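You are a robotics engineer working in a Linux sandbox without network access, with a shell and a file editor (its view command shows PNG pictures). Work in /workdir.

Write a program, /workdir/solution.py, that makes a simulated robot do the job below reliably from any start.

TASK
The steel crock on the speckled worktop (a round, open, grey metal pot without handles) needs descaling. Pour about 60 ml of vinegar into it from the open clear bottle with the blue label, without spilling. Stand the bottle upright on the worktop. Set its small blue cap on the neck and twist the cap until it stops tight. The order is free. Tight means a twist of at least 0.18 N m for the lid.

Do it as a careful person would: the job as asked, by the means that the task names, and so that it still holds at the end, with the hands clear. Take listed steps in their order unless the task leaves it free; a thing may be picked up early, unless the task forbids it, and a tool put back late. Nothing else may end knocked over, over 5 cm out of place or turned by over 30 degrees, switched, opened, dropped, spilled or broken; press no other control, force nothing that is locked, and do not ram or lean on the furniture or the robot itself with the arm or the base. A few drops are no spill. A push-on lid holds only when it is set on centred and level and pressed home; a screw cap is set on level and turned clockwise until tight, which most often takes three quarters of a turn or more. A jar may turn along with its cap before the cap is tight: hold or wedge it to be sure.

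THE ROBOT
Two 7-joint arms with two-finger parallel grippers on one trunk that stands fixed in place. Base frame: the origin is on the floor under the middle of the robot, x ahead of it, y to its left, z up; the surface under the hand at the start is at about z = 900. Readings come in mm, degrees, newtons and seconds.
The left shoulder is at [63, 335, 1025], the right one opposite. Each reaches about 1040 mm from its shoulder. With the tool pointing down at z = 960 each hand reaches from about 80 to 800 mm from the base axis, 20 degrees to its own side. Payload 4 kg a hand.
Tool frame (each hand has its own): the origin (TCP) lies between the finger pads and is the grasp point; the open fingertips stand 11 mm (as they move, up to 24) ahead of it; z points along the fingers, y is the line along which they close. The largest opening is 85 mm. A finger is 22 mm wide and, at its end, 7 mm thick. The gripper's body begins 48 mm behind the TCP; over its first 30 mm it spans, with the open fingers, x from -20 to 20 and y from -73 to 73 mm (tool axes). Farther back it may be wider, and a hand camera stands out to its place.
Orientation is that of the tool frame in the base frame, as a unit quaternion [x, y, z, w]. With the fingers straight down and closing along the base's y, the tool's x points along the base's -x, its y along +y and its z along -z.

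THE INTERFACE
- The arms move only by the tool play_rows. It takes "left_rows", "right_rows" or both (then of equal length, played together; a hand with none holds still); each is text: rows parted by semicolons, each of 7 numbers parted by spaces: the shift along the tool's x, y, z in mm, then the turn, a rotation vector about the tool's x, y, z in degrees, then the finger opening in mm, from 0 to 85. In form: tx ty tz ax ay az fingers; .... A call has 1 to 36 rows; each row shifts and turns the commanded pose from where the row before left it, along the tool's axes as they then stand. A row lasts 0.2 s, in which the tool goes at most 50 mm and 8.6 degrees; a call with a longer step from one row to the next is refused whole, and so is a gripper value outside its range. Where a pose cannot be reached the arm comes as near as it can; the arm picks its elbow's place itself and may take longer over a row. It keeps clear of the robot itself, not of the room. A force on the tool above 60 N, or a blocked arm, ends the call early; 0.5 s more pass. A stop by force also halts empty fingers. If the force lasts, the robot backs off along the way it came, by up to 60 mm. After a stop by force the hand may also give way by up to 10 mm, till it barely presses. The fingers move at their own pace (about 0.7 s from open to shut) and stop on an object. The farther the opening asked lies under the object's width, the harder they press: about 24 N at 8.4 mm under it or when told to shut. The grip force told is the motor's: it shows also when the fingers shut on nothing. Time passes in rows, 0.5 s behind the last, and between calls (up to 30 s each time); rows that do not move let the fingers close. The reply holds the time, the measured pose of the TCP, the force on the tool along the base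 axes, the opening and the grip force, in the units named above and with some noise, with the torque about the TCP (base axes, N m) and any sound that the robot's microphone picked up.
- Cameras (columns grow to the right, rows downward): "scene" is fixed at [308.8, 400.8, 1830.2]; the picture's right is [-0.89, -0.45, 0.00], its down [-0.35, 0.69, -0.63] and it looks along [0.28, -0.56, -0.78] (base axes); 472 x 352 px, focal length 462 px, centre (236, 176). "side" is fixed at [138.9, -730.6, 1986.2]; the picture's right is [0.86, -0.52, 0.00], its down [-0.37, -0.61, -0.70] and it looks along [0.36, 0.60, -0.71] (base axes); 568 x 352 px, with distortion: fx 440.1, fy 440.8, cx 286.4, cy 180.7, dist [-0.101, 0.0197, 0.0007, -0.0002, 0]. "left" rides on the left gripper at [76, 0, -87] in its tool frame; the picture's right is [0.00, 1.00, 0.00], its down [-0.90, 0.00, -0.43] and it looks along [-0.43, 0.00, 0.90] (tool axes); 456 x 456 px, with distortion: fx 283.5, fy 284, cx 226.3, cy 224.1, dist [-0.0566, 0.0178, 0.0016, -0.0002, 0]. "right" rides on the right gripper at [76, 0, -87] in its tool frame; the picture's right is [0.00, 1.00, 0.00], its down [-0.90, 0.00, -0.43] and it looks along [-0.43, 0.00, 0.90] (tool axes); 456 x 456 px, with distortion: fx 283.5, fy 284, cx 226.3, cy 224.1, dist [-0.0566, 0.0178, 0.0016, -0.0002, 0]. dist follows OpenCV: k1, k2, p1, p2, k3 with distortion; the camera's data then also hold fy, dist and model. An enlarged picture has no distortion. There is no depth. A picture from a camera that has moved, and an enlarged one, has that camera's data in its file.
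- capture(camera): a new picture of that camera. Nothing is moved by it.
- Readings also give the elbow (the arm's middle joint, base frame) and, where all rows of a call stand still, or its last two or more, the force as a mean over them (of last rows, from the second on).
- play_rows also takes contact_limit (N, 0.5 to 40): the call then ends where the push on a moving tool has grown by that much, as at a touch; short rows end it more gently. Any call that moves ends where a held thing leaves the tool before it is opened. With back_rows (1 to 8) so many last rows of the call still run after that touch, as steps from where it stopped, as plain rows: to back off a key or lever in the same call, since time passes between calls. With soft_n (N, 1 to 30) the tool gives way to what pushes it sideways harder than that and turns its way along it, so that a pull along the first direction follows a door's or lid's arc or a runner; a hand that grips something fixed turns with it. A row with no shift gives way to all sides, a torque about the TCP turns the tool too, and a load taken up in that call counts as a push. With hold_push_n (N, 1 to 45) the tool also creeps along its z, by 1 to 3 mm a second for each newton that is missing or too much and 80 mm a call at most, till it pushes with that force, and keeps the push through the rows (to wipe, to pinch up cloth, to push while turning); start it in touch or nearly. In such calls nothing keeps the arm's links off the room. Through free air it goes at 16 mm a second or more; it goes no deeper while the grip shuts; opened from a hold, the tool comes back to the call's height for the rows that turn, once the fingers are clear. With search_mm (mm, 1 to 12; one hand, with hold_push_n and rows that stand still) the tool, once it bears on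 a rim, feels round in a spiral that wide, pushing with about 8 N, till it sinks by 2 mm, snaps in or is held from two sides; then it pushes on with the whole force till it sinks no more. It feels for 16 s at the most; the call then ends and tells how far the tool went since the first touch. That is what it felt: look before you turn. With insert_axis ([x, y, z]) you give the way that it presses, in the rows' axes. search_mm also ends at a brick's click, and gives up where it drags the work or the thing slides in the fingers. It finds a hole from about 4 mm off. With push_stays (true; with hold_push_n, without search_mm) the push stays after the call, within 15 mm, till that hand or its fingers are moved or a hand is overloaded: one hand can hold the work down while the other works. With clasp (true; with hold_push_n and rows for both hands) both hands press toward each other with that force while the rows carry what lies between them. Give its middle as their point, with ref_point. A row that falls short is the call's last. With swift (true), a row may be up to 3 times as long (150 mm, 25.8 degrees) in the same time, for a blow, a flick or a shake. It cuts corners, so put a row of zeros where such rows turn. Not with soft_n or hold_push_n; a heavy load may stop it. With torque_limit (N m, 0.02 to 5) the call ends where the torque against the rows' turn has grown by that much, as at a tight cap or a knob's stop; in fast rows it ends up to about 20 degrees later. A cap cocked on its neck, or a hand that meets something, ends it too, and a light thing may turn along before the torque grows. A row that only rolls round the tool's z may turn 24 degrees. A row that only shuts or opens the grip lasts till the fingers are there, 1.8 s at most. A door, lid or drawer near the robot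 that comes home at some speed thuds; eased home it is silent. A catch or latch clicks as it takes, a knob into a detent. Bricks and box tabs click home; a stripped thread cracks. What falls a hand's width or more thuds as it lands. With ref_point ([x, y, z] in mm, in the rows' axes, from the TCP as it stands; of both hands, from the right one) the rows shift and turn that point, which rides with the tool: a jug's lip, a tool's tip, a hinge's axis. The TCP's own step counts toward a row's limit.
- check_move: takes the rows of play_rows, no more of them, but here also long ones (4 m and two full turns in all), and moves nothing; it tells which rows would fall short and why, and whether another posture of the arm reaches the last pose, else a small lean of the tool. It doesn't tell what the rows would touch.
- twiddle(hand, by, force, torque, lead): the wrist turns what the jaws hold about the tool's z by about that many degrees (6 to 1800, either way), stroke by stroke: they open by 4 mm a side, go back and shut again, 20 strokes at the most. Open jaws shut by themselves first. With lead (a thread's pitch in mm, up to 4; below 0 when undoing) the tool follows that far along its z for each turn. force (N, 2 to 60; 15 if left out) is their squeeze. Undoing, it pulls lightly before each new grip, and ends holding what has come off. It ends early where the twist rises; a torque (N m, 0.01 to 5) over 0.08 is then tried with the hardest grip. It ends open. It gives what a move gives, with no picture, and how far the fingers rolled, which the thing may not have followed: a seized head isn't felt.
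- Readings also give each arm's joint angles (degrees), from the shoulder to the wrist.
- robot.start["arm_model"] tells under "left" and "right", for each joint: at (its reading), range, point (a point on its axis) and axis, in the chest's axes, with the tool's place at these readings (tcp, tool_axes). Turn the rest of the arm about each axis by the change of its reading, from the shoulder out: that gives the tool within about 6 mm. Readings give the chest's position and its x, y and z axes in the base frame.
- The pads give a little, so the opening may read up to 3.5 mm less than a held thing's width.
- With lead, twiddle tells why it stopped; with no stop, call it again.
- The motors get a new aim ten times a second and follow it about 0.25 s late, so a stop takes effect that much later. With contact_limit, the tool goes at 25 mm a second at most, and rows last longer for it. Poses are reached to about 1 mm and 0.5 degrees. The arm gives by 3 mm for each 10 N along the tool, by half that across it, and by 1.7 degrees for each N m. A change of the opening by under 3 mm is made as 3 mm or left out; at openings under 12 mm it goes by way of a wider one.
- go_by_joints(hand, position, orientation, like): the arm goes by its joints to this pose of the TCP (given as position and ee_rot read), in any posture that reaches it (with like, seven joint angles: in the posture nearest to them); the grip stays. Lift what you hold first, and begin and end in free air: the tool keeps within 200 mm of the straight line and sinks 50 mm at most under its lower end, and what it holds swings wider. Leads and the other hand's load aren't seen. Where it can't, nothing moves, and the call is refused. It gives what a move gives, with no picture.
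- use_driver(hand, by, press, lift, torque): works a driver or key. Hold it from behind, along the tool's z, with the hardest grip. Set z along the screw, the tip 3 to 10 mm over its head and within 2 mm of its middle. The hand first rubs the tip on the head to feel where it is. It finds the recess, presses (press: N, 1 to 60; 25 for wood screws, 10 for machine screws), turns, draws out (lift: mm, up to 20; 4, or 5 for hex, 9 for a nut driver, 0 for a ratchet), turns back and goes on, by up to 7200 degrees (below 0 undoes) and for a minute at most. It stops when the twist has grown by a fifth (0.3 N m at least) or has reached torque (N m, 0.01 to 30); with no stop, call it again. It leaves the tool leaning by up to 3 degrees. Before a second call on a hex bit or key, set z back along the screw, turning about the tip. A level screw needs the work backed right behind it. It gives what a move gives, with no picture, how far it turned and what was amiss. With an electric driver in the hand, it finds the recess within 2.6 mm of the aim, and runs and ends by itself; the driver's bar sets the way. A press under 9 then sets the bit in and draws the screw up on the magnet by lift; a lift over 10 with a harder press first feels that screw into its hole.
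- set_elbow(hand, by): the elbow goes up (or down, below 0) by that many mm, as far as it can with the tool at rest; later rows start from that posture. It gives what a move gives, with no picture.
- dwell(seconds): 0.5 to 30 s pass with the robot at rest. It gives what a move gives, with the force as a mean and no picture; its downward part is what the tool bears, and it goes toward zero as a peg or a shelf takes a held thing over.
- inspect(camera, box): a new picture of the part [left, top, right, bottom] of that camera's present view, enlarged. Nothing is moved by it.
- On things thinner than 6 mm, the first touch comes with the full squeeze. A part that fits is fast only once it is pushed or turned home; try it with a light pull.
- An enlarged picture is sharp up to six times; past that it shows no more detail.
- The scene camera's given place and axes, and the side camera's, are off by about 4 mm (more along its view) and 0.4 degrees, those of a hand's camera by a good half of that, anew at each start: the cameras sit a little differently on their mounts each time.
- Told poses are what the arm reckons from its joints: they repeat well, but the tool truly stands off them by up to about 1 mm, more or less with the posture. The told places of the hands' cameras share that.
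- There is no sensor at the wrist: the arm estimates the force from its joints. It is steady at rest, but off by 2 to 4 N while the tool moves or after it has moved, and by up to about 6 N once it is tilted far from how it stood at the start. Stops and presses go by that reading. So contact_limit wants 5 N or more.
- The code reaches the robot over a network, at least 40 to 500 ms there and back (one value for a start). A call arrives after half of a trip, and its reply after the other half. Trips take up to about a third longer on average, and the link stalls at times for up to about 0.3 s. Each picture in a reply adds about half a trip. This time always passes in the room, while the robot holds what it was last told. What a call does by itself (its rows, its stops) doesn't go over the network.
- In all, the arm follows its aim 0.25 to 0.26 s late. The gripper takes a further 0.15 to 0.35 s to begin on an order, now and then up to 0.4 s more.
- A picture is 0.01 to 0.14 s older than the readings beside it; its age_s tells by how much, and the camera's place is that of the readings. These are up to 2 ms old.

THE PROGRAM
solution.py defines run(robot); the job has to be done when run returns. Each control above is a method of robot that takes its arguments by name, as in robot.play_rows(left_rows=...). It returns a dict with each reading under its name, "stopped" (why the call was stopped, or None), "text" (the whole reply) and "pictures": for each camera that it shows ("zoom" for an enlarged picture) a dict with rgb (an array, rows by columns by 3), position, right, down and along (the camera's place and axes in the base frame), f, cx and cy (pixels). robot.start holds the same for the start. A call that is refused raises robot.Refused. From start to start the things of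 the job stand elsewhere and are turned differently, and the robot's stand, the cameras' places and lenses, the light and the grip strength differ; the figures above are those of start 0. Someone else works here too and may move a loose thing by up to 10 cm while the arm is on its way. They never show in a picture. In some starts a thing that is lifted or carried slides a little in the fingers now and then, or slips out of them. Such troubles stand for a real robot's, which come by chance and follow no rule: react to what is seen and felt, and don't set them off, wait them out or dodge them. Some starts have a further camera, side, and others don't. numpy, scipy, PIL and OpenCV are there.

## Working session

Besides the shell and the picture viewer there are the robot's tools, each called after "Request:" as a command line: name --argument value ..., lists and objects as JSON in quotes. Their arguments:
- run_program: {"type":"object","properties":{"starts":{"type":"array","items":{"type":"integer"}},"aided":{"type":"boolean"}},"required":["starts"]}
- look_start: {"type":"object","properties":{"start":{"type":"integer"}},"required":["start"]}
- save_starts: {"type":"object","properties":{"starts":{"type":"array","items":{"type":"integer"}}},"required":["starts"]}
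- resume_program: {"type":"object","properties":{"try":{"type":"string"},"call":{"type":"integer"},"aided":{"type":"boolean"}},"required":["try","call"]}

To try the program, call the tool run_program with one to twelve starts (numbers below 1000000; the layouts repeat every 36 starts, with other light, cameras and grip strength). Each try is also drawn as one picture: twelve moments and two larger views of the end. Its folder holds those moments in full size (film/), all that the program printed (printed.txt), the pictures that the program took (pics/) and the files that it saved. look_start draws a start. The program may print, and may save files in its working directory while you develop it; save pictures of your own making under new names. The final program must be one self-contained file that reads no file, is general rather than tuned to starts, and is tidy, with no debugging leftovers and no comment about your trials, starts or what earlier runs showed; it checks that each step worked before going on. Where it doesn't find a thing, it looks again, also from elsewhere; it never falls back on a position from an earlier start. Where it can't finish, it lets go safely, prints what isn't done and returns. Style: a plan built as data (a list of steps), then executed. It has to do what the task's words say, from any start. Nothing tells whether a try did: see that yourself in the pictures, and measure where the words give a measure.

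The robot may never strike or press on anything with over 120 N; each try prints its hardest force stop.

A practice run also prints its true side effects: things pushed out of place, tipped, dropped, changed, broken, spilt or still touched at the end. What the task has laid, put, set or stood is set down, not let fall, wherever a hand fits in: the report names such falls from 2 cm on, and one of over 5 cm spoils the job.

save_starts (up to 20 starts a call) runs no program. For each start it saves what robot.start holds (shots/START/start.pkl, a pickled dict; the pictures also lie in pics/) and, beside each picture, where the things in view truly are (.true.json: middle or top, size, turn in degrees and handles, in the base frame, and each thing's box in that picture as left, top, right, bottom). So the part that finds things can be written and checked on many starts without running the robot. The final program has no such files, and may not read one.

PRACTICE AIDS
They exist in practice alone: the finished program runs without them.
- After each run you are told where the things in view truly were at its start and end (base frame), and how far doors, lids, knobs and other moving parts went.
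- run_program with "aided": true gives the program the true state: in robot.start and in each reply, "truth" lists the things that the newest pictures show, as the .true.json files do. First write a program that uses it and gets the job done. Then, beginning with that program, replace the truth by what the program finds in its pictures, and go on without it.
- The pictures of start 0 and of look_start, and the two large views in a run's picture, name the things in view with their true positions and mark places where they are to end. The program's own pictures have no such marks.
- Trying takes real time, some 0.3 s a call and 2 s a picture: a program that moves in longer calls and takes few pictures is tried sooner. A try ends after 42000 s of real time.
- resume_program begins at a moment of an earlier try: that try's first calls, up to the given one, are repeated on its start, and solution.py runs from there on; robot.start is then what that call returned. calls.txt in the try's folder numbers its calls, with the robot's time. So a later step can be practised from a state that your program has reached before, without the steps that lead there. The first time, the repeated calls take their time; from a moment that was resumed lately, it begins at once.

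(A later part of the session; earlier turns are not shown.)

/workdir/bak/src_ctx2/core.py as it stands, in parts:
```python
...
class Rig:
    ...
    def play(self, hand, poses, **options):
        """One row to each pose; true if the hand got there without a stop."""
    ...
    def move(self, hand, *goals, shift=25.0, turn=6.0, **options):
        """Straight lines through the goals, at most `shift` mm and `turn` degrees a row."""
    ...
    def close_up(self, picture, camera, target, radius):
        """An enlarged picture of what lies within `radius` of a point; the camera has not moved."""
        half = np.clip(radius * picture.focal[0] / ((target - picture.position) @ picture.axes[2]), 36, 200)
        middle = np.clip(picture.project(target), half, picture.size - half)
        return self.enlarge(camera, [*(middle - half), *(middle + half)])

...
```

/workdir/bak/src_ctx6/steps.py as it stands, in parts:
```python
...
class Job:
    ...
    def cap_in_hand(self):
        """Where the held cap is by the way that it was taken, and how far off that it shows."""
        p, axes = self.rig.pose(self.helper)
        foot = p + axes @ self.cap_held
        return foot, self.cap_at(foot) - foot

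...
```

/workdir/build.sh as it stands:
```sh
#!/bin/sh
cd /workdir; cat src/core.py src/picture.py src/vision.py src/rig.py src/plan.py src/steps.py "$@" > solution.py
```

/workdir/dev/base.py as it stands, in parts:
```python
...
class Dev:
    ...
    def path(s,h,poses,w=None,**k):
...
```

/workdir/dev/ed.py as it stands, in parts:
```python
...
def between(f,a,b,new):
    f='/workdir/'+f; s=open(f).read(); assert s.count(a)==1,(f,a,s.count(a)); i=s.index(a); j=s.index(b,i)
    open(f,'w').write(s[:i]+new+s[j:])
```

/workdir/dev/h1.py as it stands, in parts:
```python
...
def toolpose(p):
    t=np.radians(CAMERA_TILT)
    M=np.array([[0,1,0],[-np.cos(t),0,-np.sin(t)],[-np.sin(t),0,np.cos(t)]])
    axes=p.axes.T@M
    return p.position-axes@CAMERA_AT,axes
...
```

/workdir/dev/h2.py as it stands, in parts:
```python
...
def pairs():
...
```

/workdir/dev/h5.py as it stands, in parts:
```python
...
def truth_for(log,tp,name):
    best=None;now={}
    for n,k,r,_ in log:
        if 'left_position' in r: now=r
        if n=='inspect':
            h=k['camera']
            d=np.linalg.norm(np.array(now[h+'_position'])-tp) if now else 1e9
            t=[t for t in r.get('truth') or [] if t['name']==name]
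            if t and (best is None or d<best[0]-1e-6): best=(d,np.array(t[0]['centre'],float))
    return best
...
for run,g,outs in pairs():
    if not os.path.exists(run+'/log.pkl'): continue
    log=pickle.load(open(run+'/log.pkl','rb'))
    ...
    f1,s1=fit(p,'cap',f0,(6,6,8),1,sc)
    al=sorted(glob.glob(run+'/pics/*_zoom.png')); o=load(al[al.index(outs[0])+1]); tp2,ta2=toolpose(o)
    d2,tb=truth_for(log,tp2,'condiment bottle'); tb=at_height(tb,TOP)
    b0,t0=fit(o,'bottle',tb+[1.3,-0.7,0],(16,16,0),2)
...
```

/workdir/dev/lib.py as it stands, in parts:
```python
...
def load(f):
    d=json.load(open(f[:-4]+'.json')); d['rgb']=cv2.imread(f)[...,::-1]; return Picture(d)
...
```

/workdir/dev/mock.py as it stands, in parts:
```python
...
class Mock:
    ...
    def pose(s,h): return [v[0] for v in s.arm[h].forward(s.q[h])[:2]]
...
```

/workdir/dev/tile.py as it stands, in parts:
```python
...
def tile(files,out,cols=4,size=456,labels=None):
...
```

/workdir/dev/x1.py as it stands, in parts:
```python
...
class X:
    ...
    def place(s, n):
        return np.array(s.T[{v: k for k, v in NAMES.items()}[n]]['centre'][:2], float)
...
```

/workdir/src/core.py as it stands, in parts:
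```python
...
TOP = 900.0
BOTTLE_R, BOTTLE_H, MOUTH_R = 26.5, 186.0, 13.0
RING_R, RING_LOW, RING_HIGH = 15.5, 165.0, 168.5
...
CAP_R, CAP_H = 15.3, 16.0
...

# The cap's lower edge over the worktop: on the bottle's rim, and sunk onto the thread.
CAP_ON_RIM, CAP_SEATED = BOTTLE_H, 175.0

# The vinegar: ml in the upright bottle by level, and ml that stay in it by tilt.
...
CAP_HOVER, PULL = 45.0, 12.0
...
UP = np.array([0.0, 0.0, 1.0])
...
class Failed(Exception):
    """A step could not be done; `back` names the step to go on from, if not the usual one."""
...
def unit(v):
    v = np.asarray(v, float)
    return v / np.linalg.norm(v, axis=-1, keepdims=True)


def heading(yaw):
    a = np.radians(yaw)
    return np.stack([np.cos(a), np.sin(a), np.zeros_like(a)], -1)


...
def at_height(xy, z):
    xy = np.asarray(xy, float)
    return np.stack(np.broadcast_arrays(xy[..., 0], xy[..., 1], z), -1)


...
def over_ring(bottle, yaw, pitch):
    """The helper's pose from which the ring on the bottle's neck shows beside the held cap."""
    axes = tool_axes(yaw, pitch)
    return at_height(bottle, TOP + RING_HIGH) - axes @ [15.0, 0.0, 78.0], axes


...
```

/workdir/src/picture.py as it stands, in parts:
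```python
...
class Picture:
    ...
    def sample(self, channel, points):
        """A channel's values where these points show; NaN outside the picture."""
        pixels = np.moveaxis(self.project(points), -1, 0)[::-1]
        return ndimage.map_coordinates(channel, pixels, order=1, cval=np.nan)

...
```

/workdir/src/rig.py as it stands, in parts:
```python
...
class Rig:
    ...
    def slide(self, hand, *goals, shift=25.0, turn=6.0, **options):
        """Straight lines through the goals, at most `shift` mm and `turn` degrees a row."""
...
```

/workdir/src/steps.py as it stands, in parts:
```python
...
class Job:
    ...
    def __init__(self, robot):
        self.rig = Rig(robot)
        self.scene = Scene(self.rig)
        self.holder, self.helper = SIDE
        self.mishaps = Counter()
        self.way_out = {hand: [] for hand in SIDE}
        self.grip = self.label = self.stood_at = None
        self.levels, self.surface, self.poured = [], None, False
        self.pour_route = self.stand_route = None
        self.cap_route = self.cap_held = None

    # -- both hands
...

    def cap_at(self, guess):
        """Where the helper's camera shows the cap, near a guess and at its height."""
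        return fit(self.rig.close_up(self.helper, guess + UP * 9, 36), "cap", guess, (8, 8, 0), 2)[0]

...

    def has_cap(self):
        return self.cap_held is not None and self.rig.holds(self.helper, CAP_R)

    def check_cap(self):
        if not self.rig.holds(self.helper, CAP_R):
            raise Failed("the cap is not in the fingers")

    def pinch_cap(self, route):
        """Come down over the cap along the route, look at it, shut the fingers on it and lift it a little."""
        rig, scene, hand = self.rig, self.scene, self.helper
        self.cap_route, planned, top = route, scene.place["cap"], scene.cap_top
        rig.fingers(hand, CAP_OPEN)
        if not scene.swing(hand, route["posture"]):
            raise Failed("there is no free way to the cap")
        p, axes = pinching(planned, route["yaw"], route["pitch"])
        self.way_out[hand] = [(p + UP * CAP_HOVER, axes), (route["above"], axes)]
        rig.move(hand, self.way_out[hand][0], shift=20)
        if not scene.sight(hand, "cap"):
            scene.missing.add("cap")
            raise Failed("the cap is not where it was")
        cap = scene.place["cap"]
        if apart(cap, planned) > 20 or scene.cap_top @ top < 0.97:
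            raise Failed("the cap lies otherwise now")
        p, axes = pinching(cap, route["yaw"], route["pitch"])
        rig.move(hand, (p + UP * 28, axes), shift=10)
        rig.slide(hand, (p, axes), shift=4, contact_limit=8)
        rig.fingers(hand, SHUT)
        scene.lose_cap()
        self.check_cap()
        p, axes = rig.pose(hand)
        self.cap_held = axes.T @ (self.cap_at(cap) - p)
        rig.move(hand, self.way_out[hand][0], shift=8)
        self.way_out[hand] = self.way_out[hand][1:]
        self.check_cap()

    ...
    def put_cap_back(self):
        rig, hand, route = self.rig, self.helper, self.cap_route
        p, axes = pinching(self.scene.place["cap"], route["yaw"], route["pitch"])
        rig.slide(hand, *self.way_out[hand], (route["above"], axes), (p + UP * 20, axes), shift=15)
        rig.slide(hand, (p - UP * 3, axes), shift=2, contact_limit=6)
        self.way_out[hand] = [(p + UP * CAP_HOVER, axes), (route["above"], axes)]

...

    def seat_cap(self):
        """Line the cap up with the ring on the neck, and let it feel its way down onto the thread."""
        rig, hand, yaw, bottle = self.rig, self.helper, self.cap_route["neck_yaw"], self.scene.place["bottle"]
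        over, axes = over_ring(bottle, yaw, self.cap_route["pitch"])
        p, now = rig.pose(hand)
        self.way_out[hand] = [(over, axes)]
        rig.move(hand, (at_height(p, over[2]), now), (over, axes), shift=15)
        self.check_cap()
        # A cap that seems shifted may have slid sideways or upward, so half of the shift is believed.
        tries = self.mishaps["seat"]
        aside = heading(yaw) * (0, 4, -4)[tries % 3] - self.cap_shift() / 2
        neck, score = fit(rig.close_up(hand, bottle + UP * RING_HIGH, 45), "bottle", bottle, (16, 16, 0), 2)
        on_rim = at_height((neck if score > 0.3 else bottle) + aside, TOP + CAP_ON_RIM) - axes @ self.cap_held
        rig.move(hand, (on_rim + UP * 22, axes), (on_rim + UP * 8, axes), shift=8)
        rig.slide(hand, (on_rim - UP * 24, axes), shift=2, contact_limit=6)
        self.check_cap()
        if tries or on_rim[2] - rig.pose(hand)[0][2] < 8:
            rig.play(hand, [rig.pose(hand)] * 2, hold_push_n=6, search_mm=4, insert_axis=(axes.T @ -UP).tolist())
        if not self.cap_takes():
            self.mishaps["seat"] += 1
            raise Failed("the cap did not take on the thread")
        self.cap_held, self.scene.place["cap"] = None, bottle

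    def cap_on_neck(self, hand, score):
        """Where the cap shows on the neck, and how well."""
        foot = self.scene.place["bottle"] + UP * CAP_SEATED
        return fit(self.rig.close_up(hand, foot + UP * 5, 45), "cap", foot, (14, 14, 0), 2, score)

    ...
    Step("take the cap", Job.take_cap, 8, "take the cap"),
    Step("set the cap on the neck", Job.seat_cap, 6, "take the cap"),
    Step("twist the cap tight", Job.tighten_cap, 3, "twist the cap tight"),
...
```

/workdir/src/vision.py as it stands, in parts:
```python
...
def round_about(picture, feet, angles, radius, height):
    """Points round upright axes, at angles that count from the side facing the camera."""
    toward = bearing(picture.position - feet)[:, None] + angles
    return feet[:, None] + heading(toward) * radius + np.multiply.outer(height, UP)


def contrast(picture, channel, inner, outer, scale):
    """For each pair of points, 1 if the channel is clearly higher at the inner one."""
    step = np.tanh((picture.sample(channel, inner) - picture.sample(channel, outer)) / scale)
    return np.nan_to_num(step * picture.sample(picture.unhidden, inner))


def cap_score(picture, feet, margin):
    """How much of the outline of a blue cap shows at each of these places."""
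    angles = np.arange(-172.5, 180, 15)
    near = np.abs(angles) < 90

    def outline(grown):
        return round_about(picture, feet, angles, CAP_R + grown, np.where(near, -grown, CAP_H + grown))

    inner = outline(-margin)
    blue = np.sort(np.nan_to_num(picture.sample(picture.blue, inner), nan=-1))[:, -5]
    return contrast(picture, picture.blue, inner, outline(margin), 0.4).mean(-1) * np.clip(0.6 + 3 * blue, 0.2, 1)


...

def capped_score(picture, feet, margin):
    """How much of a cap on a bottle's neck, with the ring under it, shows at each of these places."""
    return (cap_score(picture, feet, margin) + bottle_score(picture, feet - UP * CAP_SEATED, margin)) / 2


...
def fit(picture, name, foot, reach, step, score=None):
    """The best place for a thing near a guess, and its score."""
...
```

```bash
cd /workdir; cp -r src bak/src_ctx7; cat dev/ed.py; python - <<'E'
import re
def sub(f,a,b):
    s=open(f).read(); assert s.count(a)==1,(s.count(a),a); open(f,'w').write(s.replace(a,b))
sub('src/vision.py','''def cap_score(picture, feet, margin):
    """How much of the outline of a blue cap shows at each of these places."""
    angles = np.arange(-172.5, 180, 15)
    near = np.abs(angles) < 90

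    def outline(grown):
        return round_about(picture, feet, angles, CAP_R + grown, np.where(near, -grown, CAP_H + grown))

    inner = outline(-margin)
    blue = np.sort(np.nan_to_num(picture.sample(picture.blue, inner), nan=-1))[:, -5]
    return contrast(picture, picture.blue, inner, outline(margin), 0.4).mean(-1) * np.clip(0.6 + 3 * blue, 0.2, 1)
''','''def cap_outlines(picture, feet, margin, step):
    """Points just inside, and points just outside, the outline of an upright cap at each of these places."""
    angles = np.arange(step / 2 - 180, 180, step)
    return [round_about(picture, feet, angles, CAP_R + grown, np.where(np.abs(angles) < 90, -grown, CAP_H + grown))
            for grown in (-margin, margin)]


def cap_score(picture, feet, margin):
    """How much of the outline of a blue cap shows at each of these places."""
    inner, outer = cap_outlines(picture, feet, margin, 15)
    blue = np.sort(np.nan_to_num(picture.sample(picture.blue, inner), nan=-1))[:, -5]
    return contrast(picture, picture.blue, inner, outer, 0.4).mean(-1) * np.clip(0.6 + 3 * blue, 0.2, 1)


def held_score(picture, feet, margin):
    """Like cap_score for a cap between the fingers, and sharp enough to tell its height by its size."""
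    return contrast(picture, picture.blue, *cap_outlines(picture, feet, margin / 2, 10), 1.5).mean(-1)
''')
E
cat > dev/h6.py <<'E'
from h2 import *
def truth_for(log,tp,name):
    best=None;now={}
    for n,k,r,_ in log:
        if 'left_position' in r: now=r
        if n=='inspect':
            h=k['camera']
            d=np.linalg.norm(np.array(now[h+'_position'])-tp) if now else 1e9
            t=[t for t in r.get('truth') or [] if t['name']==name]
            if t and (best is None or d<best[0]-1e-6): best=(d,np.array(t[0]['centre'],float))
    return best
def tool(v,a):
    hd=unit(at_height(a[:,0],0)); return np.array([v@hd,v@a[:,1],v[2]])
E=[];E2=[];S=[]
for run,g,outs in pairs():
    p=load(g); tp,ta=toolpose(p)
    guess=at_height(tp+15*ta[:,2],TOP)
    t=time.time();f1,s1=fit(p,'cap',guess,(9,9,9),1,held_score);t=time.time()-t
    held=ta.T@(f1-tp)
    q=load(outs[0]); tq,aq=toolpose(q); f2,s2=fit(q,'cap',tq+aq@held,(9,9,9),1,held_score); sh=tool(f2-tq-aq@held,aq)
    al=sorted(glob.glob(run+'/pics/*_zoom.png')); o=load(al[al.index(outs[0])+1]); tp2,ta2=toolpose(o)
    line=f'{run[-13:]} {tool(f1-guess,ta)} {s1:.2f} shift {sh} {s2:.2f}'
    bottle=at_height(tp2+ta2@[15,0,78],TOP)
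    b1,t1=fit(o,'bottle',at_height(bottle,f1[2]),(16,16,0),2)
    line+=f' neck {tool(b1-bottle,ta2)} {t1:.2f} oncap {fit(o,"cap",bottle+UP*CAP_SEATED,(14,14,0),2)[1]:.2f}'
    if os.path.exists(run+'/log.pkl'):
        log=pickle.load(open(run+'/log.pkl','rb'))
        d,tc=truth_for(log,tp,'lid'); tc=at_height(tc,TOP)
        d2,tb=truth_for(log,tp2,'condiment bottle'); tb=at_height(tb,TOP)
        e=tool(b1-tb,ta2)-tool(f1-tc,ta); E.append(e[:2]); E2.append((e-sh*(s2>0.3))[:2]); line+=f' err {e[:2]}'
    print(line)
for E in E,E2: print(np.mean(E,0),np.std(E,0),np.percentile(np.linalg.norm(E,axis=1),[50,80,95,100]),t)
E
cd dev; python h6.py | cut -c1-170
```

```text
def sub(f,a,b,n=1):
    f='/workdir/'+f; s=open(f).read(); assert s.count(a)>=1,(f,a)
    if n==1: assert s.count(a)==1,(f,a,s.count(a))
    open(f,'w').write(s.replace(a,b))
def between(f,a,b,new):
    f='/workdir/'+f; s=open(f).read(); assert s.count(a)==1,(f,a,s.count(a)); i=s.index(a); j=s.index(b,i)
    open(f,'w').write(s[:i]+new+s[j:])
021_start3735 [-0.1  0.9 -1.5] 0.47 shift [0.2 0.1 0.2] 0.44 neck [ 0.6  2.4 -1.5] 0.38 oncap 0.44 err [-0.9  0.2]
021_start3850 [-0.5 -0.6  0.8] 0.46 shift [ 0. -0.  0.] 0.46 neck [-3.1 -1.2  0.8] 0.46 oncap 0.53 err [-0.9 -0.2]
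021_start3914 [ 0.5 -0.3  1.5] 0.52 shift [ 0.2 -0.1  0.3] 0.50 neck [-4.5  2.3  1.5] 0.82 oncap 0.51 err [-0.4 -1.4]
021_start4005 [2.8 1.1 4.8] 0.53 shift [0.2 0.  0.2] 0.43 neck [-0.5 -2.2  4.8] 0.80 oncap 0.55 err [-0.  -0.5]
022_start3774 [1.6 1.3 3.2] 0.48 shift [0.  0.2 1. ] 0.52 neck [1.8 1.7 3.2] 0.84 oncap 0.53 err [-1.9 -1. ]
022_start3850 [2.2 0.1 2.8] 0.52 shift [-3.5 -0.  -3.2] 0.29 neck [ 0.  -0.8  2.8] 0.47 oncap 0.39 err [-0.9  0.2]
022_start3856 [ 2.8 -0.2  5.5] 0.48 shift [-0.2 -0.1 -0.2] 0.45 neck [-0.6 -2.1  5.5] 0.61 oncap 0.42 err [-0.5 -1.4]
022_start3955 [-0.5  1.2  4.5] 0.40 shift [-0. -0.  0.] 0.47 neck [1.3 1.5 4.5] 0.72 oncap 0.40 err [-0.3  0.8]
022_start3967 [ 1.  -0.3  0.8] 0.50 shift [ 0.2 -0.1  0.2] 0.42 neck [4.2 1.3 0.8] 0.70 oncap 0.49 err [-0.6  0.4]
022_start4005 [ 1.3 -0.7  0.8] 0.44 shift [0.3 0.1 0.8] 0.41 neck [-0.1 -1.7  0.8] 0.60 oncap 0.17 err [-0.8 -0. ]
022_start4044 [ 3.2 -1.   5.8] 0.52 shift [-1.8  0.4 -3.5] 0.42 neck [ 7.  -3.4  5.8] 0.81 oncap 0.53 err [-1.  -0.2]
022_start4087 [ 1.5 -0.5  2.8] 0.48 shift [0.1 0.2 0.3] 0.42 neck [ 5.3 -1.9  2.8] 0.76 oncap 0.39 err [-1.2  0.9]
022_start4125 [0.8 0.2 1.2] 0.48 shift [ 0.7 -0.2  1. ] 0.31 neck [ 3.3 -0.7  1.2] 0.36 oncap 0.34 err [-1.1 -0.5]
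023_start4238 [0.7 1.6 0.8] 0.41 shift [-0.  -0.  -0.8] 0.38 neck [ 2.4 -0.1  0.8] 0.72 oncap 0.49 err [-0.5  0.3]
023_start4248 [-0.3 -4.5 -0.5] 0.45 shift [-0.3 -0.1  1. ] 0.39 neck [-0.  -7.5 -0.5] 0.79 oncap 0.43 err [-1.6  0.7]
023_start4287 [3.2 0.4 1.8] 0.47 shift [-0.  0.  0.] 0.53 neck [0.2 1.  1.8] 0.83 oncap 0.38 err [-3.2  0.2]
023_start4325 [ 2.3  1.  -0.2] 0.43 shift [1.5 0.  1.2] 0.42 neck [-1.4  1.6 -0.2] 0.73 oncap 0.40 err [-3.2  0.1]
023_start4366 [ 1.7 -1.   2. ] 0.51 shift [1.2 0.1 1.5] 0.43 neck [ 2.7 -0.4  2. ] 0.79 oncap 0.49 err [-1.8  0.2]
023_start4407 [ 1.7 -0.5  2.5] 0.49 shift [ 0.  0. -0.] 0.42 neck [-2.2 -7.3  2.5] 0.26 oncap 0.45 err [-6.6 -3.2]
023_start4451 [-1.   2.8 -1.5] 0.49 shift [0.2 0.  0.8] 0.37 neck [-1.8 -2.3 -1.5] 0.66 oncap 0.52 err [-2. -0.]
023_start4477 [1.  1.2 1.5] 0.50 shift [0.3 0.1 0.5] 0.32 neck [1.6 0.8 1.5] 0.78 oncap 0.44 err [-0.8 -1. ]
023_start4520 [1.  0.5 4. ] 0.50 shift [ 0.2 -0.   0.5] 0.49 neck [4.8 0.7 4. ] 0.61 oncap 0.24 err [-1.1  0.4]
023_start4564 [ 2.1 -0.9  0. ] 0.46 shift [ 0.8 -0.2  0.7] 0.39 neck [-0.9  0.5  0. ] 0.79 oncap 0.37 err [-2.6 -0.5]
023_start4604 [4.  1.5 5.2] 0.49 shift [ 0.2 -0.   0.5] 0.45 neck [-1.   1.5  5.2] 0.79 oncap 0.43 err [-3.   0.3]
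023_start4643 [ 2.7 -3.1  2.8] 0.44 shift [-0.3  0.1  1.3] 0.39 neck [-0.3 -1.9  2.8] 0.70 oncap 0.51 err [-0.4 -0.8]
024_start4604 [3.5 1.4 5. ] 0.49 shift [ 0.9 -0.1  1.3] 0.38 neck [-0.7  3.7  5. ] 0.78 oncap 0.40 err [-1.3  0.7]
024_start4681 [0.8 3.3 0. ] 0.48 shift [-0.2  0.  -0.7] 0.42 neck [-8.   2.3  0. ] 0.65 oncap 0.51 err [-0.7  0. ]
024_start4718 [2.  2.  2.8] 0.51 shift [0.2 0.  0.5] 0.35 neck [1.7 6.8 2.8] 0.45 oncap 0.36 err [-1.1  1. ]
024_start4756 [1.3 1.3 2.8] 0.48 shift [0.6 0.  0.5] 0.39 neck [-1.1 -4.7  2.8] 0.77 oncap 0.46 err [-1.2 -0.3]
024_start4795 [-1.4 -0.4 -2. ] 0.54 shift [ 0. -0. -0.] 0.40 neck [-3.  -2.6 -2. ] 0.58 oncap 0.48 err [-1.2 -1.2]
024_start4833 [ 0.4  1.2 -1.8] 0.53 shift [ 0.6 -0.   0.7] 0.34 neck [-1.2  1.9 -1.8] 0.72 oncap 0.41 err [-2.2  0.7]
024_start4871 [1.8 0.4 1. ] 0.43 shift [-0.5 -0.3 -1. ] 0.41 neck [-1.3  3.3  1. ] 0.45 oncap 0.40 err [-1.6 -1.9]
024_start4910 [0.7 0.4 3.2] 0.46 shift [-0.  0.  0.] 0.49 neck [-2.7  3.1  3.2] 0.86 oncap 0.51 err [-1.1 -0.5]
024_start4949 [ 2.1 -1.8  0.8] 0.48 shift [-0.5  0.  -1. ] 0.44 neck [-3.2 -1.3  0.8] 0.80 oncap 0.39 err [-2.5 -0.8]
024_start4987 [-1.3  0.5 -3. ] 0.40 shift [0.1 0.2 0.2] 0.39 neck [-0.5  0.6 -3. ] 0.73 oncap 0.34 err [-1.1 -1.1]
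024_start5026 [1.1 1.2 0.8] 0.45 shift [-0. -0.  1.] 0.40 neck [-4.3  3.3  0.8] 0.86 oncap 0.39 err [-1.5 -1.3]
024_start5065 [ 2.2 -0.1  4.2] 0.51 shift [ 0.6 -0.   0.5] 0.52 neck [-2.2  0.7  4.2] 0.79 oncap 0.41 err [-1.5  1.4]
025_start4604 [3.6 1.8 5. ] 0.49 shift [ 0.6 -0.5  1. ] 0.37 neck [-0.1  2.3  5. ] 0.78 oncap 0.52 err [-1.2  0.5]
025_start4681 [ 1.5  3.2 -0.2] 0.51 shift [-0.  -0.   1.3] 0.37 neck [-10.8  -0.8  -0.2] 0.71 oncap 0.45 err [-0.2  0.5]
025_start4718 [2.2 2.  3.2] 0.52 shift [-0.2 -0.  -0.3] 0.36 neck [1.5 6.3 3.2] 0.62 oncap 0.34 err [-0.3 -0.4]
025_start4756 [1.9 1.2 2.8] 0.47 shift [0.6 0.  0.5] 0.37 neck [-0.3 -4.5  2.8] 0.77 oncap 0.47 err [-1.4  0.3]
025_start4795 [-0.5 -0.3 -2. ] 0.54 shift [0.3 0.1 0.5] 0.40 neck [-2.7 -4.2 -2. ] 0.51 oncap 0.48 err [-1.5 -0.3]
025_start4833 [ 0.6  1.1 -2. ] 0.52 shift [0.7 0.2 1. ] 0.34 neck [-1.5  1.4 -2. ] 0.74 oncap 0.39 err [-0.1  0.3]
025_start4871 [1.2 0.4 1.2] 0.42 shift [-0.5 -0.3 -1. ] 0.41 neck [-1.6  1.8  1.2] 0.48 oncap 0.44 err [-2.8 -1. ]
025_start4910 [1.8 0.1 3. ] 0.49 shift [0.6 0.  0.5] 0.47 neck [-2.7  0.7  3. ] 0.87 oncap 0.41 err [ 0.2 -0.5]
025_start4949 [ 2.  -1.7  0.8] 0.42 shift [ 0.  -0.  -0.2] 0.39 neck [-1.6 -2.7  0.8] 0.75 oncap 0.47 err [-0.5 -0. ]
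025_start4987 [-3.5  1.  -3.8] 0.40 shift [0.9 0.1 0.7] 0.40 neck [-2.6  0.9 -3.8] 0.74 oncap 0.35 err [-2.1 -0.4]
025_start5026 [1.4 1.1 0.2] 0.44 shift [-0. -0. -0.] 0.40 neck [-4.1  5.1  0.2] 0.86 oncap 0.39 err [-1.   0.1]
025_start5065 [ 2.2 -0.1  4.5] 0.51 shift [-0.  0.  0.] 0.52 neck [-1.5 -0.5  4.5] 0.81 oncap 0.46 err [-1.   0.4]
026_start5112 [-0.1  0.3  0.8] 0.45 shift [ 0.  0. -0.] 0.40 neck [-0.2 -5.4  0.8] 0.48 oncap 0.45
026_start5151 [2.5 3.  3.5] 0.46 shift [ 0.2 -0.1  0.3] 0.46 neck [0.8 3.9 3.5] 0.84 oncap 0.62
026_start5194 [3.3 0.7 2.2] 0.50 shift [ 1.1 -0.1  1.3] 0.35 neck [1.5 5.2 2.2] 0.79 oncap 0.50
026_start5239 [ 3.1 -0.8  1.2] 0.47 shift [0.  0.  0.2] 0.43 neck [ 3.1 -1.4  1.2] 0.75 oncap 0.37
026_start5281 [3. 1. 5.] 0.50 shift [ 0.5 -0.   0.7] 0.39 neck [ 1.  -0.8  5. ] 0.56 oncap 0.42
026_start5326 [ 3.2 -2.5  5.8] 0.50 shift [0.5 0.  6.8] 0.40 neck [-0.5 -1.5  5.8] 0.60 oncap 0.47
[-1.4 -0.2] [1.1 0.8] [1.5 2.1 3.1 7.4] 0.09301638603210449
[-1.5 -0.2] [1.3 0.8] [1.5 2.4 3.4 7.4] 0.09301638603210449
```

```bash
cd /workdir; python - <<'E'
import sys; sys.path.insert(0,'dev')
from ed import *
between('src/vision.py','def cap_outlines','def bottle_score','''def cap_outlines(picture, feet, step, *growths):
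    """Points on the outline of an upright cap at each of these places, grown by so many mm."""
    angles = np.arange(step / 2 - 180, 180, step)
    return [round_about(picture, feet, angles, CAP_R + grown, np.where(np.abs(angles) < 90, -grown, CAP_H + grown))
            for grown in growths]


def cap_score(picture, feet, margin):
    """How much of the outline of a blue cap shows at each of these places."""
    inner, outer = cap_outlines(picture, feet, 15, -margin, margin)
    blue = np.sort(np.nan_to_num(picture.sample(picture.blue, inner), nan=-1))[:, -5]
    return contrast(picture, picture.blue, inner, outer, 0.4).mean(-1) * np.clip(0.6 + 3 * blue, 0.2, 1)


def held_score(picture, feet, margin):
    """Like cap_score for a cap between the fingers, and sharp enough to tell its height by its size."""
    inner, outer = cap_outlines(picture, feet, 10, 0.3 - margin / 2, 0.3 + margin / 2)
    return contrast(picture, picture.blue, inner, outer, 1.5).mean(-1)


''')
E
cd dev; python h6.py | tail -2;  sed -i "s/at_height(bottle,f1\[2\]),(16,16,0),2)/at_height(bottle,f1[2]),(16,16,0),1)/" h6.py; python h6.py | cut -c1-170 | sed 's/oncap.....//'
```

```text
[-0.1 -0.1] [0.8 0.7] [0.9 1.3 2.  2.2] 0.08881235122680664
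[-0.2 -0.1] [1.  0.7] [1.  1.6 2.1 3.8] 0.08881235122680664
021_start3735 [-1.2  1.  -4. ] 0.47 shift [0.2 0.1 0.2] 0.44 neck [ 0.9  2.5 -4. ] 0.34  err [0.5 0.2]
021_start3850 [-2.5 -0.6 -2. ] 0.46 shift [0.2 0.1 0.3] 0.47 neck [-4.1 -0.9 -2. ] 0.44  err [0.1 0.1]
021_start3914 [-1.2 -0.4 -0.8] 0.52 shift [ 0. -0.  0.] 0.50 neck [-5.2  2.4 -0.8] 0.79  err [ 0.5 -1.2]
021_start4005 [0.8 1.1 2. ] 0.53 shift [0.5 0.  0.7] 0.43 neck [-1.  -2.2  2. ] 0.75  err [ 1.5 -0.5]
022_start3774 [-0.   1.5  1. ] 0.48 shift [-0. -0.  1.] 0.52 neck [1.3 1.7 1. ] 0.81  err [-0.7 -1.1]
022_start3850 [0.6 0.  0.5] 0.52 shift [-3.7 -0.  -3.5] 0.29 neck [-0.7 -1.   0.5] 0.46  err [0.1 0. ]
022_start3856 [ 1.  -0.2  3. ] 0.48 shift [-0.2 -0.1 -0.2] 0.45 neck [-1.4 -1.7  3. ] 0.58  err [ 0.4 -1. ]
022_start3955 [-1.3  1.3  1. ] 0.40 shift [ 0.2 -0.3  0.7] 0.46 neck [1.3 1.2 1. ] 0.63  err [0.4 0.4]
022_start3967 [-0.6 -0.4 -1.5] 0.50 shift [ 0.  0. -0.] 0.42 neck [ 3.5  1.2 -1.5] 0.66  err [0.4 0.3]
022_start4005 [ 0.4 -0.6 -1.5] 0.43 shift [ 0.  -0.   0.3] 0.41 neck [ 0.  -1.4 -1.5] 0.53  err [0.2 0.2]
022_start4044 [ 1.7 -1.   3.8] 0.52 shift [-2.3  0.5 -4.2] 0.41 neck [ 6.8 -3.3  3.8] 0.76  err [ 0.2 -0.1]
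022_start4087 [-0.  -0.5  0.8] 0.48 shift [0.1 0.2 0. ] 0.42 neck [ 4.7 -1.9  0.8] 0.72  err [-0.2  1. ]
022_start4125 [-0.7  0.3 -0.8] 0.48 shift [ 0.1 -0.2  0.2] 0.31 neck [ 2.9 -0.9 -0.8] 0.35  err [-0.1 -0.7]
023_start4238 [ 0.1  1.7 -2.2] 0.41 shift [ 0.  -0.  -0.5] 0.38 neck [ 2.2  0.1 -2.2] 0.63  err [-0.1  0.5]
023_start4248 [-1.7 -4.5 -2.8] 0.45 shift [-0.3 -0.1  1.3] 0.39 neck [-0.3 -7.9 -2.8] 0.74  err [-0.4  0.3]
023_start4287 [1.2 0.4 0. ] 0.47 shift [-0.2  0.  -0.5] 0.53 neck [-0.8  1.   0. ] 0.81  err [-2.2  0.2]
023_start4325 [-0.8  1.  -2.2] 0.44 shift [1.8 0.1 1.5] 0.43 neck [-3.2  1.9 -2.2] 0.76  err [-1.9  0.4]
023_start4366 [-0.6 -1.1 -0.2] 0.51 shift [1.  0.3 1.5] 0.43 neck [ 1.5 -0.3 -0.2] 0.80  err [-0.6  0.4]
023_start4407 [ 0.6 -0.5 -0.2] 0.48 shift [-0.  0. -0.] 0.42 neck [ 1.4 -5.  -0.2] 0.63  err [-2.  -0.8]
023_start4451 [-2.2  3.  -4.2] 0.49 shift [ 0.2 -0.2  0.8] 0.37 neck [-1.8 -2.3 -4.2] 0.60  err [-0.7 -0.3]
023_start4477 [-0.7  1.3 -1. ] 0.50 shift [0.3 0.1 0.7] 0.32 neck [ 1.1  0.8 -1. ] 0.74  err [ 0.4 -1. ]
023_start4520 [-0.2  0.5  1. ] 0.50 shift [ 0.5 -0.   1. ] 0.49 neck [4.8 0.7 1. ] 0.51  err [0.1 0.4]
023_start4564 [ 0.1 -0.9 -2. ] 0.47 shift [ 0.2 -0.1  0.2] 0.40 neck [-1.1  0.6 -2. ] 0.77  err [-0.8 -0.4]
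023_start4604 [1.8 1.5 3.2] 0.49 shift [ 0.5 -0.   0.5] 0.45 neck [-1.2  1.5  3.2] 0.75  err [-1.   0.3]
023_start4643 [ 1.8 -3.   0.5] 0.44 shift [-0.6 -0.   1. ] 0.39 neck [-0.2 -2.1  0.5] 0.62  err [ 0.6 -1. ]
024_start4604 [1.4 1.6 3. ] 0.49 shift [ 0.7 -0.2  1. ] 0.39 neck [-1.6  3.7  3. ] 0.77  err [-0.1  0.5]
024_start4681 [-0.9  3.4 -2.2] 0.48 shift [-0.5  0.  -1.3] 0.41 neck [-8.7  2.3 -2.2] 0.64  err [ 0.2 -0.1]
024_start4718 [0.5 2.  0.8] 0.51 shift [-0.   0.2 -0. ] 0.35 neck [1.5 6.8 0.8] 0.43  err [0.2 1.1]
024_start4756 [-0.4  1.4  0.5] 0.49 shift [-0.   0.  -0.3] 0.39 neck [-1.7 -4.5  0.5] 0.71  err [-0.2 -0.2]
024_start4795 [-3.4 -0.3 -4.8] 0.54 shift [0.3 0.1 0.5] 0.40 neck [-3.7 -2.5 -4.8] 0.64  err [ 0.1 -1.1]
024_start4833 [-1.3  1.3 -4. ] 0.53 shift [ 0.2 -0.1  0.3] 0.34 neck [-1.7  2.1 -4. ] 0.70  err [-0.9  0.8]
024_start4871 [-0.1  0.2 -1.8] 0.43 shift [-0.  -0.  -0.3] 0.41 neck [-2.4  3.4 -1.8] 0.43  err [-0.8 -1.6]
024_start4910 [-1.   0.3  1. ] 0.46 shift [-0.1  0.2 -0.3] 0.49 neck [-3.1  3.4  1. ] 0.82  err [ 0.1 -0.1]
024_start4949 [-0.2 -1.9 -1.5] 0.48 shift [-0.2  0.  -0.8] 0.44 neck [-4.5 -1.5 -1.5] 0.79  err [-1.4 -1. ]
024_start4987 [-5.3  1.  -5.5] 0.40 shift [0.9 0.1 0.8] 0.40 neck [-2.2  0.7 -5.5] 0.77  err [ 1.2 -1.5]
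024_start5026 [-0.8  1.  -2. ] 0.45 shift [-0.1  0.2  1. ] 0.40 neck [-5.3  3.6 -2. ] 0.81  err [-0.6 -0.9]
024_start5065 [ 0.8 -0.2  2.2] 0.51 shift [0.3 0.1 0.2] 0.52 neck [-2.6  1.   2.2] 0.76  err [-0.5  1.7]
025_start4604 [1.3 1.7 3. ] 0.49 shift [ 0.5 -0.3  0.8] 0.37 neck [-1.   2.3  3. ] 0.76  err [0.2 0.7]
025_start4681 [-0.2  3.2 -2.8] 0.52 shift [0.2 0.1 1.7] 0.37 neck [-11.8  -0.5  -2.8] 0.65  err [0.5 0.8]
025_start4718 [0.5 2.  0.8] 0.52 shift [0.  0.  0.3] 0.36 neck [1.2 6.5 0.8] 0.38  err [ 1.2 -0.2]
025_start4756 [0.2 1.3 0.5] 0.47 shift [ 0.3 -0.1  0.2] 0.37 neck [-0.7 -4.8  0.5] 0.70  err [-0.2  0. ]
025_start4795 [-2.5 -0.3 -4.8] 0.54 shift [0.3 0.1 0.5] 0.39 neck [-3.4 -3.8 -4.8] 0.59  err [-0.1  0.1]
025_start4833 [-1.1  1.2 -4.2] 0.52 shift [0.3 0.1 0.5] 0.34 neck [-2.1  1.8 -4.2] 0.71  err [0.9 0.6]
025_start4871 [-0.8  0.4 -1.5] 0.42 shift [-0.1 -0.2 -0.5] 0.41 neck [-2.3  1.6 -1.5] 0.49  err [-1.4 -1.2]
025_start4910 [0.1 0.2 0.8] 0.50 shift [ 0.2  0.1 -0. ] 0.47 neck [-3.4  0.9  0.8] 0.82  err [ 1.2 -0.4]
025_start4949 [ 0.  -1.7 -1.2] 0.43 shift [-0.6 -0.  -0.5] 0.40 neck [-2.4 -2.8 -1.2] 0.74  err [ 0.7 -0.2]
025_start4987 [-6.2  1.  -5.5] 0.41 shift [0.9 0.1 0.8] 0.40 neck [-2.9  0.5 -5.5] 0.75  err [ 0.4 -0.8]
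025_start5026 [-0.6  1.1 -2.5] 0.45 shift [ 0.3 -0.1  0.5] 0.40 neck [-5.1  5.4 -2.5] 0.80  err [-0.   0.3]
025_start5065 [ 0.6 -0.   2.2] 0.50 shift [ 0.2 -0.1  0.3] 0.52 neck [-2.3 -0.4  2.2] 0.78  err [-0.1  0.4]
026_start5112 [-1.8  0.4 -1.5] 0.45 shift [-0.  0. -0.] 0.40 neck [-0.7 -5.7 -1.5] 0.45 
026_start5151 [1.  3.  1.5] 0.47 shift [-0. -0. -0.] 0.46 neck [0.6 4.  1.5] 0.81 
026_start5194 [1.5 0.6 0.5] 0.51 shift [0.7 0.2 1. ] 0.35 neck [0.8 5.3 0.5] 0.78 
026_start5239 [-0.1 -0.9 -0.8] 0.48 shift [ 0.9 -0.1  0.8] 0.44 neck [ 1.4 -1.5 -0.8] 0.75 
026_start5281 [1.3 1.  2.5] 0.50 shift [ 0.2 -0.   0.5] 0.39 neck [ 0.2 -0.5  2.5] 0.62 
026_start5326 [ 1.5 -2.6  3.5] 0.50 shift [0.5 0.  6.8] 0.40 neck [-1.  -1.7  3.5] 0.53 
[-0.1 -0.1] [0.8 0.7] [0.9 1.3 2.  2.2] 0.10549354553222656
[-0.2 -0.1] [1.  0.7] [1.  1.6 2.1 3.8] 0.10549354553222656
```

```bash
cd /workdir; python - <<'E'
import sys; sys.path.insert(0,'dev')
from ed import *
between('src/vision.py','def bottle_score','def capped_score','''def ring_score(picture, feet, margin):
    """How much of the blue ring on a bottle's neck shows at each of these places."""
    def ring(grown, height):
        return round_about(picture, feet, np.arange(-105, 106, 15), RING_R + grown, height)

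    inset, blue = min(margin, 1.5), picture.blue
    outer_side = contrast(picture, blue, ring(-inset / 2, RING_LOW + inset), ring(margin, RING_LOW - margin), 0.4)
    inner_side = contrast(picture, blue, ring(0, RING_HIGH - 1), ring(-2.5 - margin, RING_HIGH + margin), 0.4)
    return (2 * outer_side + inner_side).mean(-1) / 3


def bottle_score(picture, feet, margin):
    """How much of a bottle's ring, with the label under it, shows at each of these places."""
    heights, blue = [15, 35, 55, 75], picture.blue
    wall = round_about(picture, feet, np.tile(np.arange(-75, 76, 30), 4), BOTTLE_R - 2, np.repeat(heights, 6))
    beside = round_about(picture, feet, np.tile([-90, 90], 4), 45, np.repeat(heights, 2))
    label = np.percentile(picture.sample(blue, wall), 80, -1) - np.percentile(picture.sample(blue, beside), 70, -1)
    return ring_score(picture, feet, margin) * np.clip(np.nan_to_num(0.6 + 2.5 * label, nan=0.9), 0.5, 1)


''')
E
cd dev; sed -i "s/at_height(bottle,f1\[2\]),(16,16,0),1)/at_height(bottle,f1[2]),(20,20,0),1,ring_score)/" h6.py; python h6.py > /tmp/o.txt; tail -2 /tmp/o.txt; grep -o 'neck.*oncap' /tmp/o.txt | awk '{print $(NF-1)}' | sort -n | tr '\n' ' '
```

```text
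[-0.1 -0.1] [0.8 0.7] [0.7 1.4 2.  2.2] 0.08556032180786133
[-0.2 -0.1] [1.  0.7] [1.  1.5 2.1 3.8] 0.08556032180786133
0.51 0.53 0.61 0.63 0.63 0.63 0.64 0.68 0.69 0.70 0.70 0.71 0.71 0.71 0.72 0.72 0.73 0.73 0.74 0.74 0.74 0.74 0.75 0.75 0.75 0.76 0.76 0.76 0.76 0.76 0.78 0.79 0.79 0.80 0.80 0.81 0.81 0.81 0.81 0.82 0.82 0.82 0.83 0.83 0.83 0.84 0.84 0.85 0.85 0.86 0.86 0.86 0.88 0.89 0.90 
```

```bash
cd /workdir; python - <<'E'
import sys; sys.path.insert(0,'dev')
from ed import *
f='src/steps.py'
between(f,'    def cap_at(self','    def has_cap','''    def cap_in_hand(self, guess):
        """Where the helper's camera shows the cap between the fingers, and how well."""
        return fit(self.rig.close_up(self.helper, guess + UP * 9, 36), "cap", guess, (9, 9, 9), 1, held_score)

    def cap_shift(self):
        """How far the held cap shows off the place where it was taken, if it shows clearly."""
        p, axes = self.rig.pose(self.helper)
        foot = p + axes @ self.cap_held
        seen, score = self.cap_in_hand(foot)
        return (seen - foot) * (score > 0.3)

''')
sub(f,'''        p, axes = rig.pose(hand)
        self.cap_held = axes.T @ (self.cap_at(cap) - p)
''','''        seen, (p, axes) = self.cap_in_hand(cap)[0], rig.pose(hand)
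        self.cap_held, self.top_as_seen = axes.T @ (seen - p), seen[2]
''')
sub(f,'''        self.cap_route = self.cap_held = None
''','''        self.cap_route = self.cap_held = self.top_as_seen = None
''')
sub(f,'''        self.way_out[hand] = [(p + UP * CAP_HOVER, axes), (route["above"], axes)]

    def cap_takes''','''        self.cap_held, self.way_out[hand] = None, [(p + UP * CAP_HOVER, axes), (route["above"], axes)]

    def cap_takes''')
between(f,'    def seat_cap','    def cap_on_neck','''    def find_neck(self):
        """Where the helper's camera shows the bottle's rim, with the same error as it shows the held cap."""
        guess = at_height(self.scene.place["bottle"], self.top_as_seen)
        picture = self.rig.close_up(self.helper, guess + UP * RING_HIGH, 45)
        foot, score = fit(picture, "bottle", guess, (20, 20, 0), 1, ring_score)
        return (foot if score > 0.3 else guess) + UP * BOTTLE_H

    def seat_cap(self):
        """Line the cap up with the ring on the neck, and let it feel its way down onto the thread."""
        rig, hand, yaw, bottle = self.rig, self.helper, self.cap_route["neck_yaw"], self.scene.place["bottle"]
        over, axes = over_ring(bottle, yaw, self.cap_route["pitch"])
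        p, now = rig.pose(hand)
        self.way_out[hand] = [(over, axes)]
        rig.move(hand, (at_height(p, over[2]), now), (over, axes), shift=15)
        self.check_cap()
        shift, misses = self.cap_shift(), self.mishaps["seat"]
        if shift[2] > 4.5 or np.linalg.norm(shift) > 8:
            self.put_cap_back()
            raise Failed("the cap slid in the fingers")
        on_rim = self.find_neck() + heading(yaw) * (0, 3, 0, -3)[misses % 4] - shift - axes @ self.cap_held
        rig.move(hand, (on_rim + UP * 22, axes), (on_rim + UP * 8, axes), shift=8)
        rig.slide(hand, (on_rim - UP * 24, axes), shift=2, contact_limit=6)
        self.check_cap()
        if misses or on_rim[2] - rig.pose(hand)[0][2] < 8:
            rig.play(hand, [rig.pose(hand)] * 2, hold_push_n=6, search_mm=4, insert_axis=(axes.T @ -UP).tolist())
        if not self.cap_takes():
            self.mishaps["seat"] += 1
            if misses % 2 and self.has_cap():
                self.put_cap_back()
            raise Failed("the cap did not take on the thread")
        self.cap_held, self.scene.place["cap"] = None, bottle

''')
sub(f,'Job.seat_cap, 6,','Job.seat_cap, 8,')
sub('src/core.py','''# The cap's lower edge over the worktop: on the bottle's rim, and sunk onto the thread.
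CAP_ON_RIM, CAP_SEATED = BOTTLE_H, 175.0
''','''# The cap's lower edge over the worktop, once it has sunk onto the thread.
CAP_SEATED = 175.0
''')
E
grep -n "CAP_ON_RIM\|cap_at(" -r src dev/mock*.py dev/wrap.py; cat dev/mock.py; cat dev/rep.sh; cat build.sh
```

```text
import os; os.environ['OMP_NUM_THREADS']='1'; os.environ['OPENBLAS_NUM_THREADS']='1'
import lib
from lib import *
class Mock:
    class Refused(Exception): pass
    def __init__(s,n,jig=0):
        s.start=start(n); s.L=L=layout(n); s.arm={h:Arm(s.start,h) for h in SIDE}
        s.q={h:np.array(s.start[h+'_joint angles']) for h in SIDE}; s.w={h:85. for h in SIDE}
        s.T={k:at_height(L[k],TOP) for k in SIZE}; s.held={}; s.turned=0; s.calls=0; s.slack=99; s.hops=0; s.short=0; s.sat=False
        if jig:
            rng=np.random.default_rng(n+1000*jig)
            for k in SIZE:
                for _ in range(100):
                    t=s.T[k]+heading(rng.uniform(0,360))*rng.uniform(30,100)
                    if L['front']+SIZE[k][0]+5<t[0]<L['front']+560-SIZE[k][0] and t[1]<L['sink']+30-SIZE[k][0] and all(apart(t,s.T[o])>SIZE[k][0]+SIZE[o][0]+45 for o in SIZE if o!=k) and (L['mug'] is None or apart(t,L['mug'])>130) and apart(t,L['plate'])>180: s.T[k]=t; break
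        s.T0=dict(s.T)
    def pose(s,h): return [v[0] for v in s.arm[h].forward(s.q[h])[:2]]
    def reply(s,stopped=None):
        s.calls+=1; r={'stopped':stopped}
        for h in SIDE:
            p,A=s.pose(h); r.update({h+'_position':p,h+'_ee_rot':Rotation.from_matrix(A).as_quat(),h+'_width':s.w[h],h+'_joint angles':s.q[h]})
        return r
    def dwell(s,seconds): return s.reply()
    def capture(s,camera): return {'pictures':{camera:s.start['pictures'][camera]}}
    def inspect(s,camera,box): return {'pictures':{'zoom':s.start['pictures'][camera]}}
    def go_by_joints(s,hand,position,orientation,like): s.q[hand]=np.array(like); s.hops+=1; return s.reply()
    def play_rows(s,contact_limit=None,search_mm=None,torque_limit=None,hold_push_n=None,insert_axis=None,**k):
        (h,rows),=k.items(); h=h[:-5]; rows=[np.array(r.split(),float) for r in rows.split(';')]; p,A=s.pose(h)
        if search_mm: rows=[np.r_[np.array(insert_axis)*21,0,0,0,0]]; s.sat=True
        for r in rows:
            assert np.linalg.norm(r[:3])<50 and (np.linalg.norm(r[3:6])<8.6),r
            if torque_limit:
                if s.turned>270: return s.reply('torque')
                s.turned+=r[5]
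            p=p+A@r[:3]; A=A@Rotation.from_rotvec(r[3:6],degrees=True).as_matrix()
            q,miss=s.arm[h].follow(s.q[h][None],p[None],A[None],4); s.q[h]=np.clip(q[0],s.arm[h].low,s.arm[h].high); s.slack=min(s.slack,s.arm[h].slack(q)[0]); s.short=max(s.short,miss[0])
            if h in s.held:
                n,loc=s.held[h]; s.T[n]=p+A@loc
                if r[6]>0: del s.held[h]
                if contact_limit and s.T[n][2]<TOP+175*(n=='cap' and apart(s.T[n],s.T['bottle'])<10): return s.reply('force')
            if r[6]==0 and h not in s.held:
                s.w[h]=0
                for n,z in (('bottle',58),('cap',25)):
                    if np.linalg.norm(s.T[n]+UP*z-p)<15: s.held[h]=(n,A.T@(s.T[n]-p)); s.w[h]=SIZE[n][0]*2
            elif r[6]>0: s.w[h]=r[6]
        return s.reply()
_takes=Job.cap_takes
Job.cap_takes=lambda j: (_takes(j),j.rig.slide(j.helper,(j.rig.pose(j.helper)[0]-UP*10,j.rig.pose(j.helper)[1])),True)[2]
def trial(n,jig=0,verbose=False):
    m=Mock(n,jig); L=m.L; out=[]
    class W:
        front,sink=L['front'],L['sink']; clutter=[(*L['plate'],115,95)]+([(*L['mug'],80,95)] if L['mug'] is not None else [])
        def __init__(s,p): pass
        def room_at(s,xy):
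            xy=np.array(xy); d=[xy[:,0]-s.front,s.sink-xy[:,1]]+[apart(xy,np.array(c))-c[2]+25 for c in s.clutter]+[apart(xy,m.T0[k])-SIZE[k][0]-10 for k in SIZE]
            return np.min(d,0)
    def sight(self,hand,name,picture=None): self.place[name]=at_height(m.T[name],TOP); self.missing.discard(name); return True
    lib.Worktop=W; Scene.sight=sight; lib.label_shift=lambda p,f:(0.,1.); lib.level_scores=lambda p,f:(LEVELS==41)*0.2; lib.find_surface=lambda s:(41,9)
    lib.fit=lambda p,name,foot,reach,step,score=None:(m.T[name].copy(),1.)
    lib.print=lambda *a:out.append(' '.join(map(str,a)))
    win=Routes.winner
    def winner(self):
        w=win(self)
        if w: info.append(w)
        return w
    info=[]; Routes.winner=winner; jobs=[]; init=Job.__init__
    def ini(self,r): init(self,r); jobs.append(self)
    Job.__init__=ini; lf=Scene.look_from
    def look(self,hand,side,*a):
        ok=lf(self,hand,side,*a)
        if not ok: out.append(f'noview {hand} {side}')
        return ok
    Scene.look_from=look
    t=time.time()
    try: run(m)
    finally: Routes.winner=win; Job.__init__=init; Scene.look_from=lf
    j=jobs[0]; c=j.cap_route; pour=[w for w in info if 'side' in w and 'grasp_yaw' not in w]
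    print(n,jig,j.holder[0],'pour',[('%.2f'%w['safe'],int(w['lift'])) for w in pour],'spot',m.T['bottle'][:2].round(),c and 'cap %.2f pitch %d'%(c['safe'],c['pitch']),'slack %.0f short %.1f calls %d hops %d %.0fs'%(m.slack,m.short,m.calls,m.hops,time.time()-t),out,flush=True)
if __name__=='__main__':
    jig=int(sys.argv[1])
    for n in map(int,sys.argv[2:]): trial(n,jig)
#!/bin/sh
# short report of a run batch: dev/rep.sh 019
for d in /workdir/runs/$1_start*; do echo -n "${d##*start}: "; grep -E "crock False|since touch|cap_takes|find_surface|stroke|NO VIEW|SHORT|TRUE MOVE|FAILED|REFUSED|Error|^[0-9]+ end" $d/diag.txt | sed -E "s/sight (left|right) crock False.*/Cmiss/; s/^[0-9]+ stroke ([-0-9]+) (.).*/\1\2/; s/^[0-9]+ find_surface/lv/; s/^[0-9]+ since touch/seat/; s/REFUSED.*/REF/; s/^[0-9]+ end.*real/real/; s/  +/ /g" | cut -c1-100 | tr '\n' ';'; echo; done
#!/bin/sh
cd /workdir; cat src/core.py src/picture.py src/vision.py src/rig.py src/plan.py src/steps.py "$@" > solution.py
```

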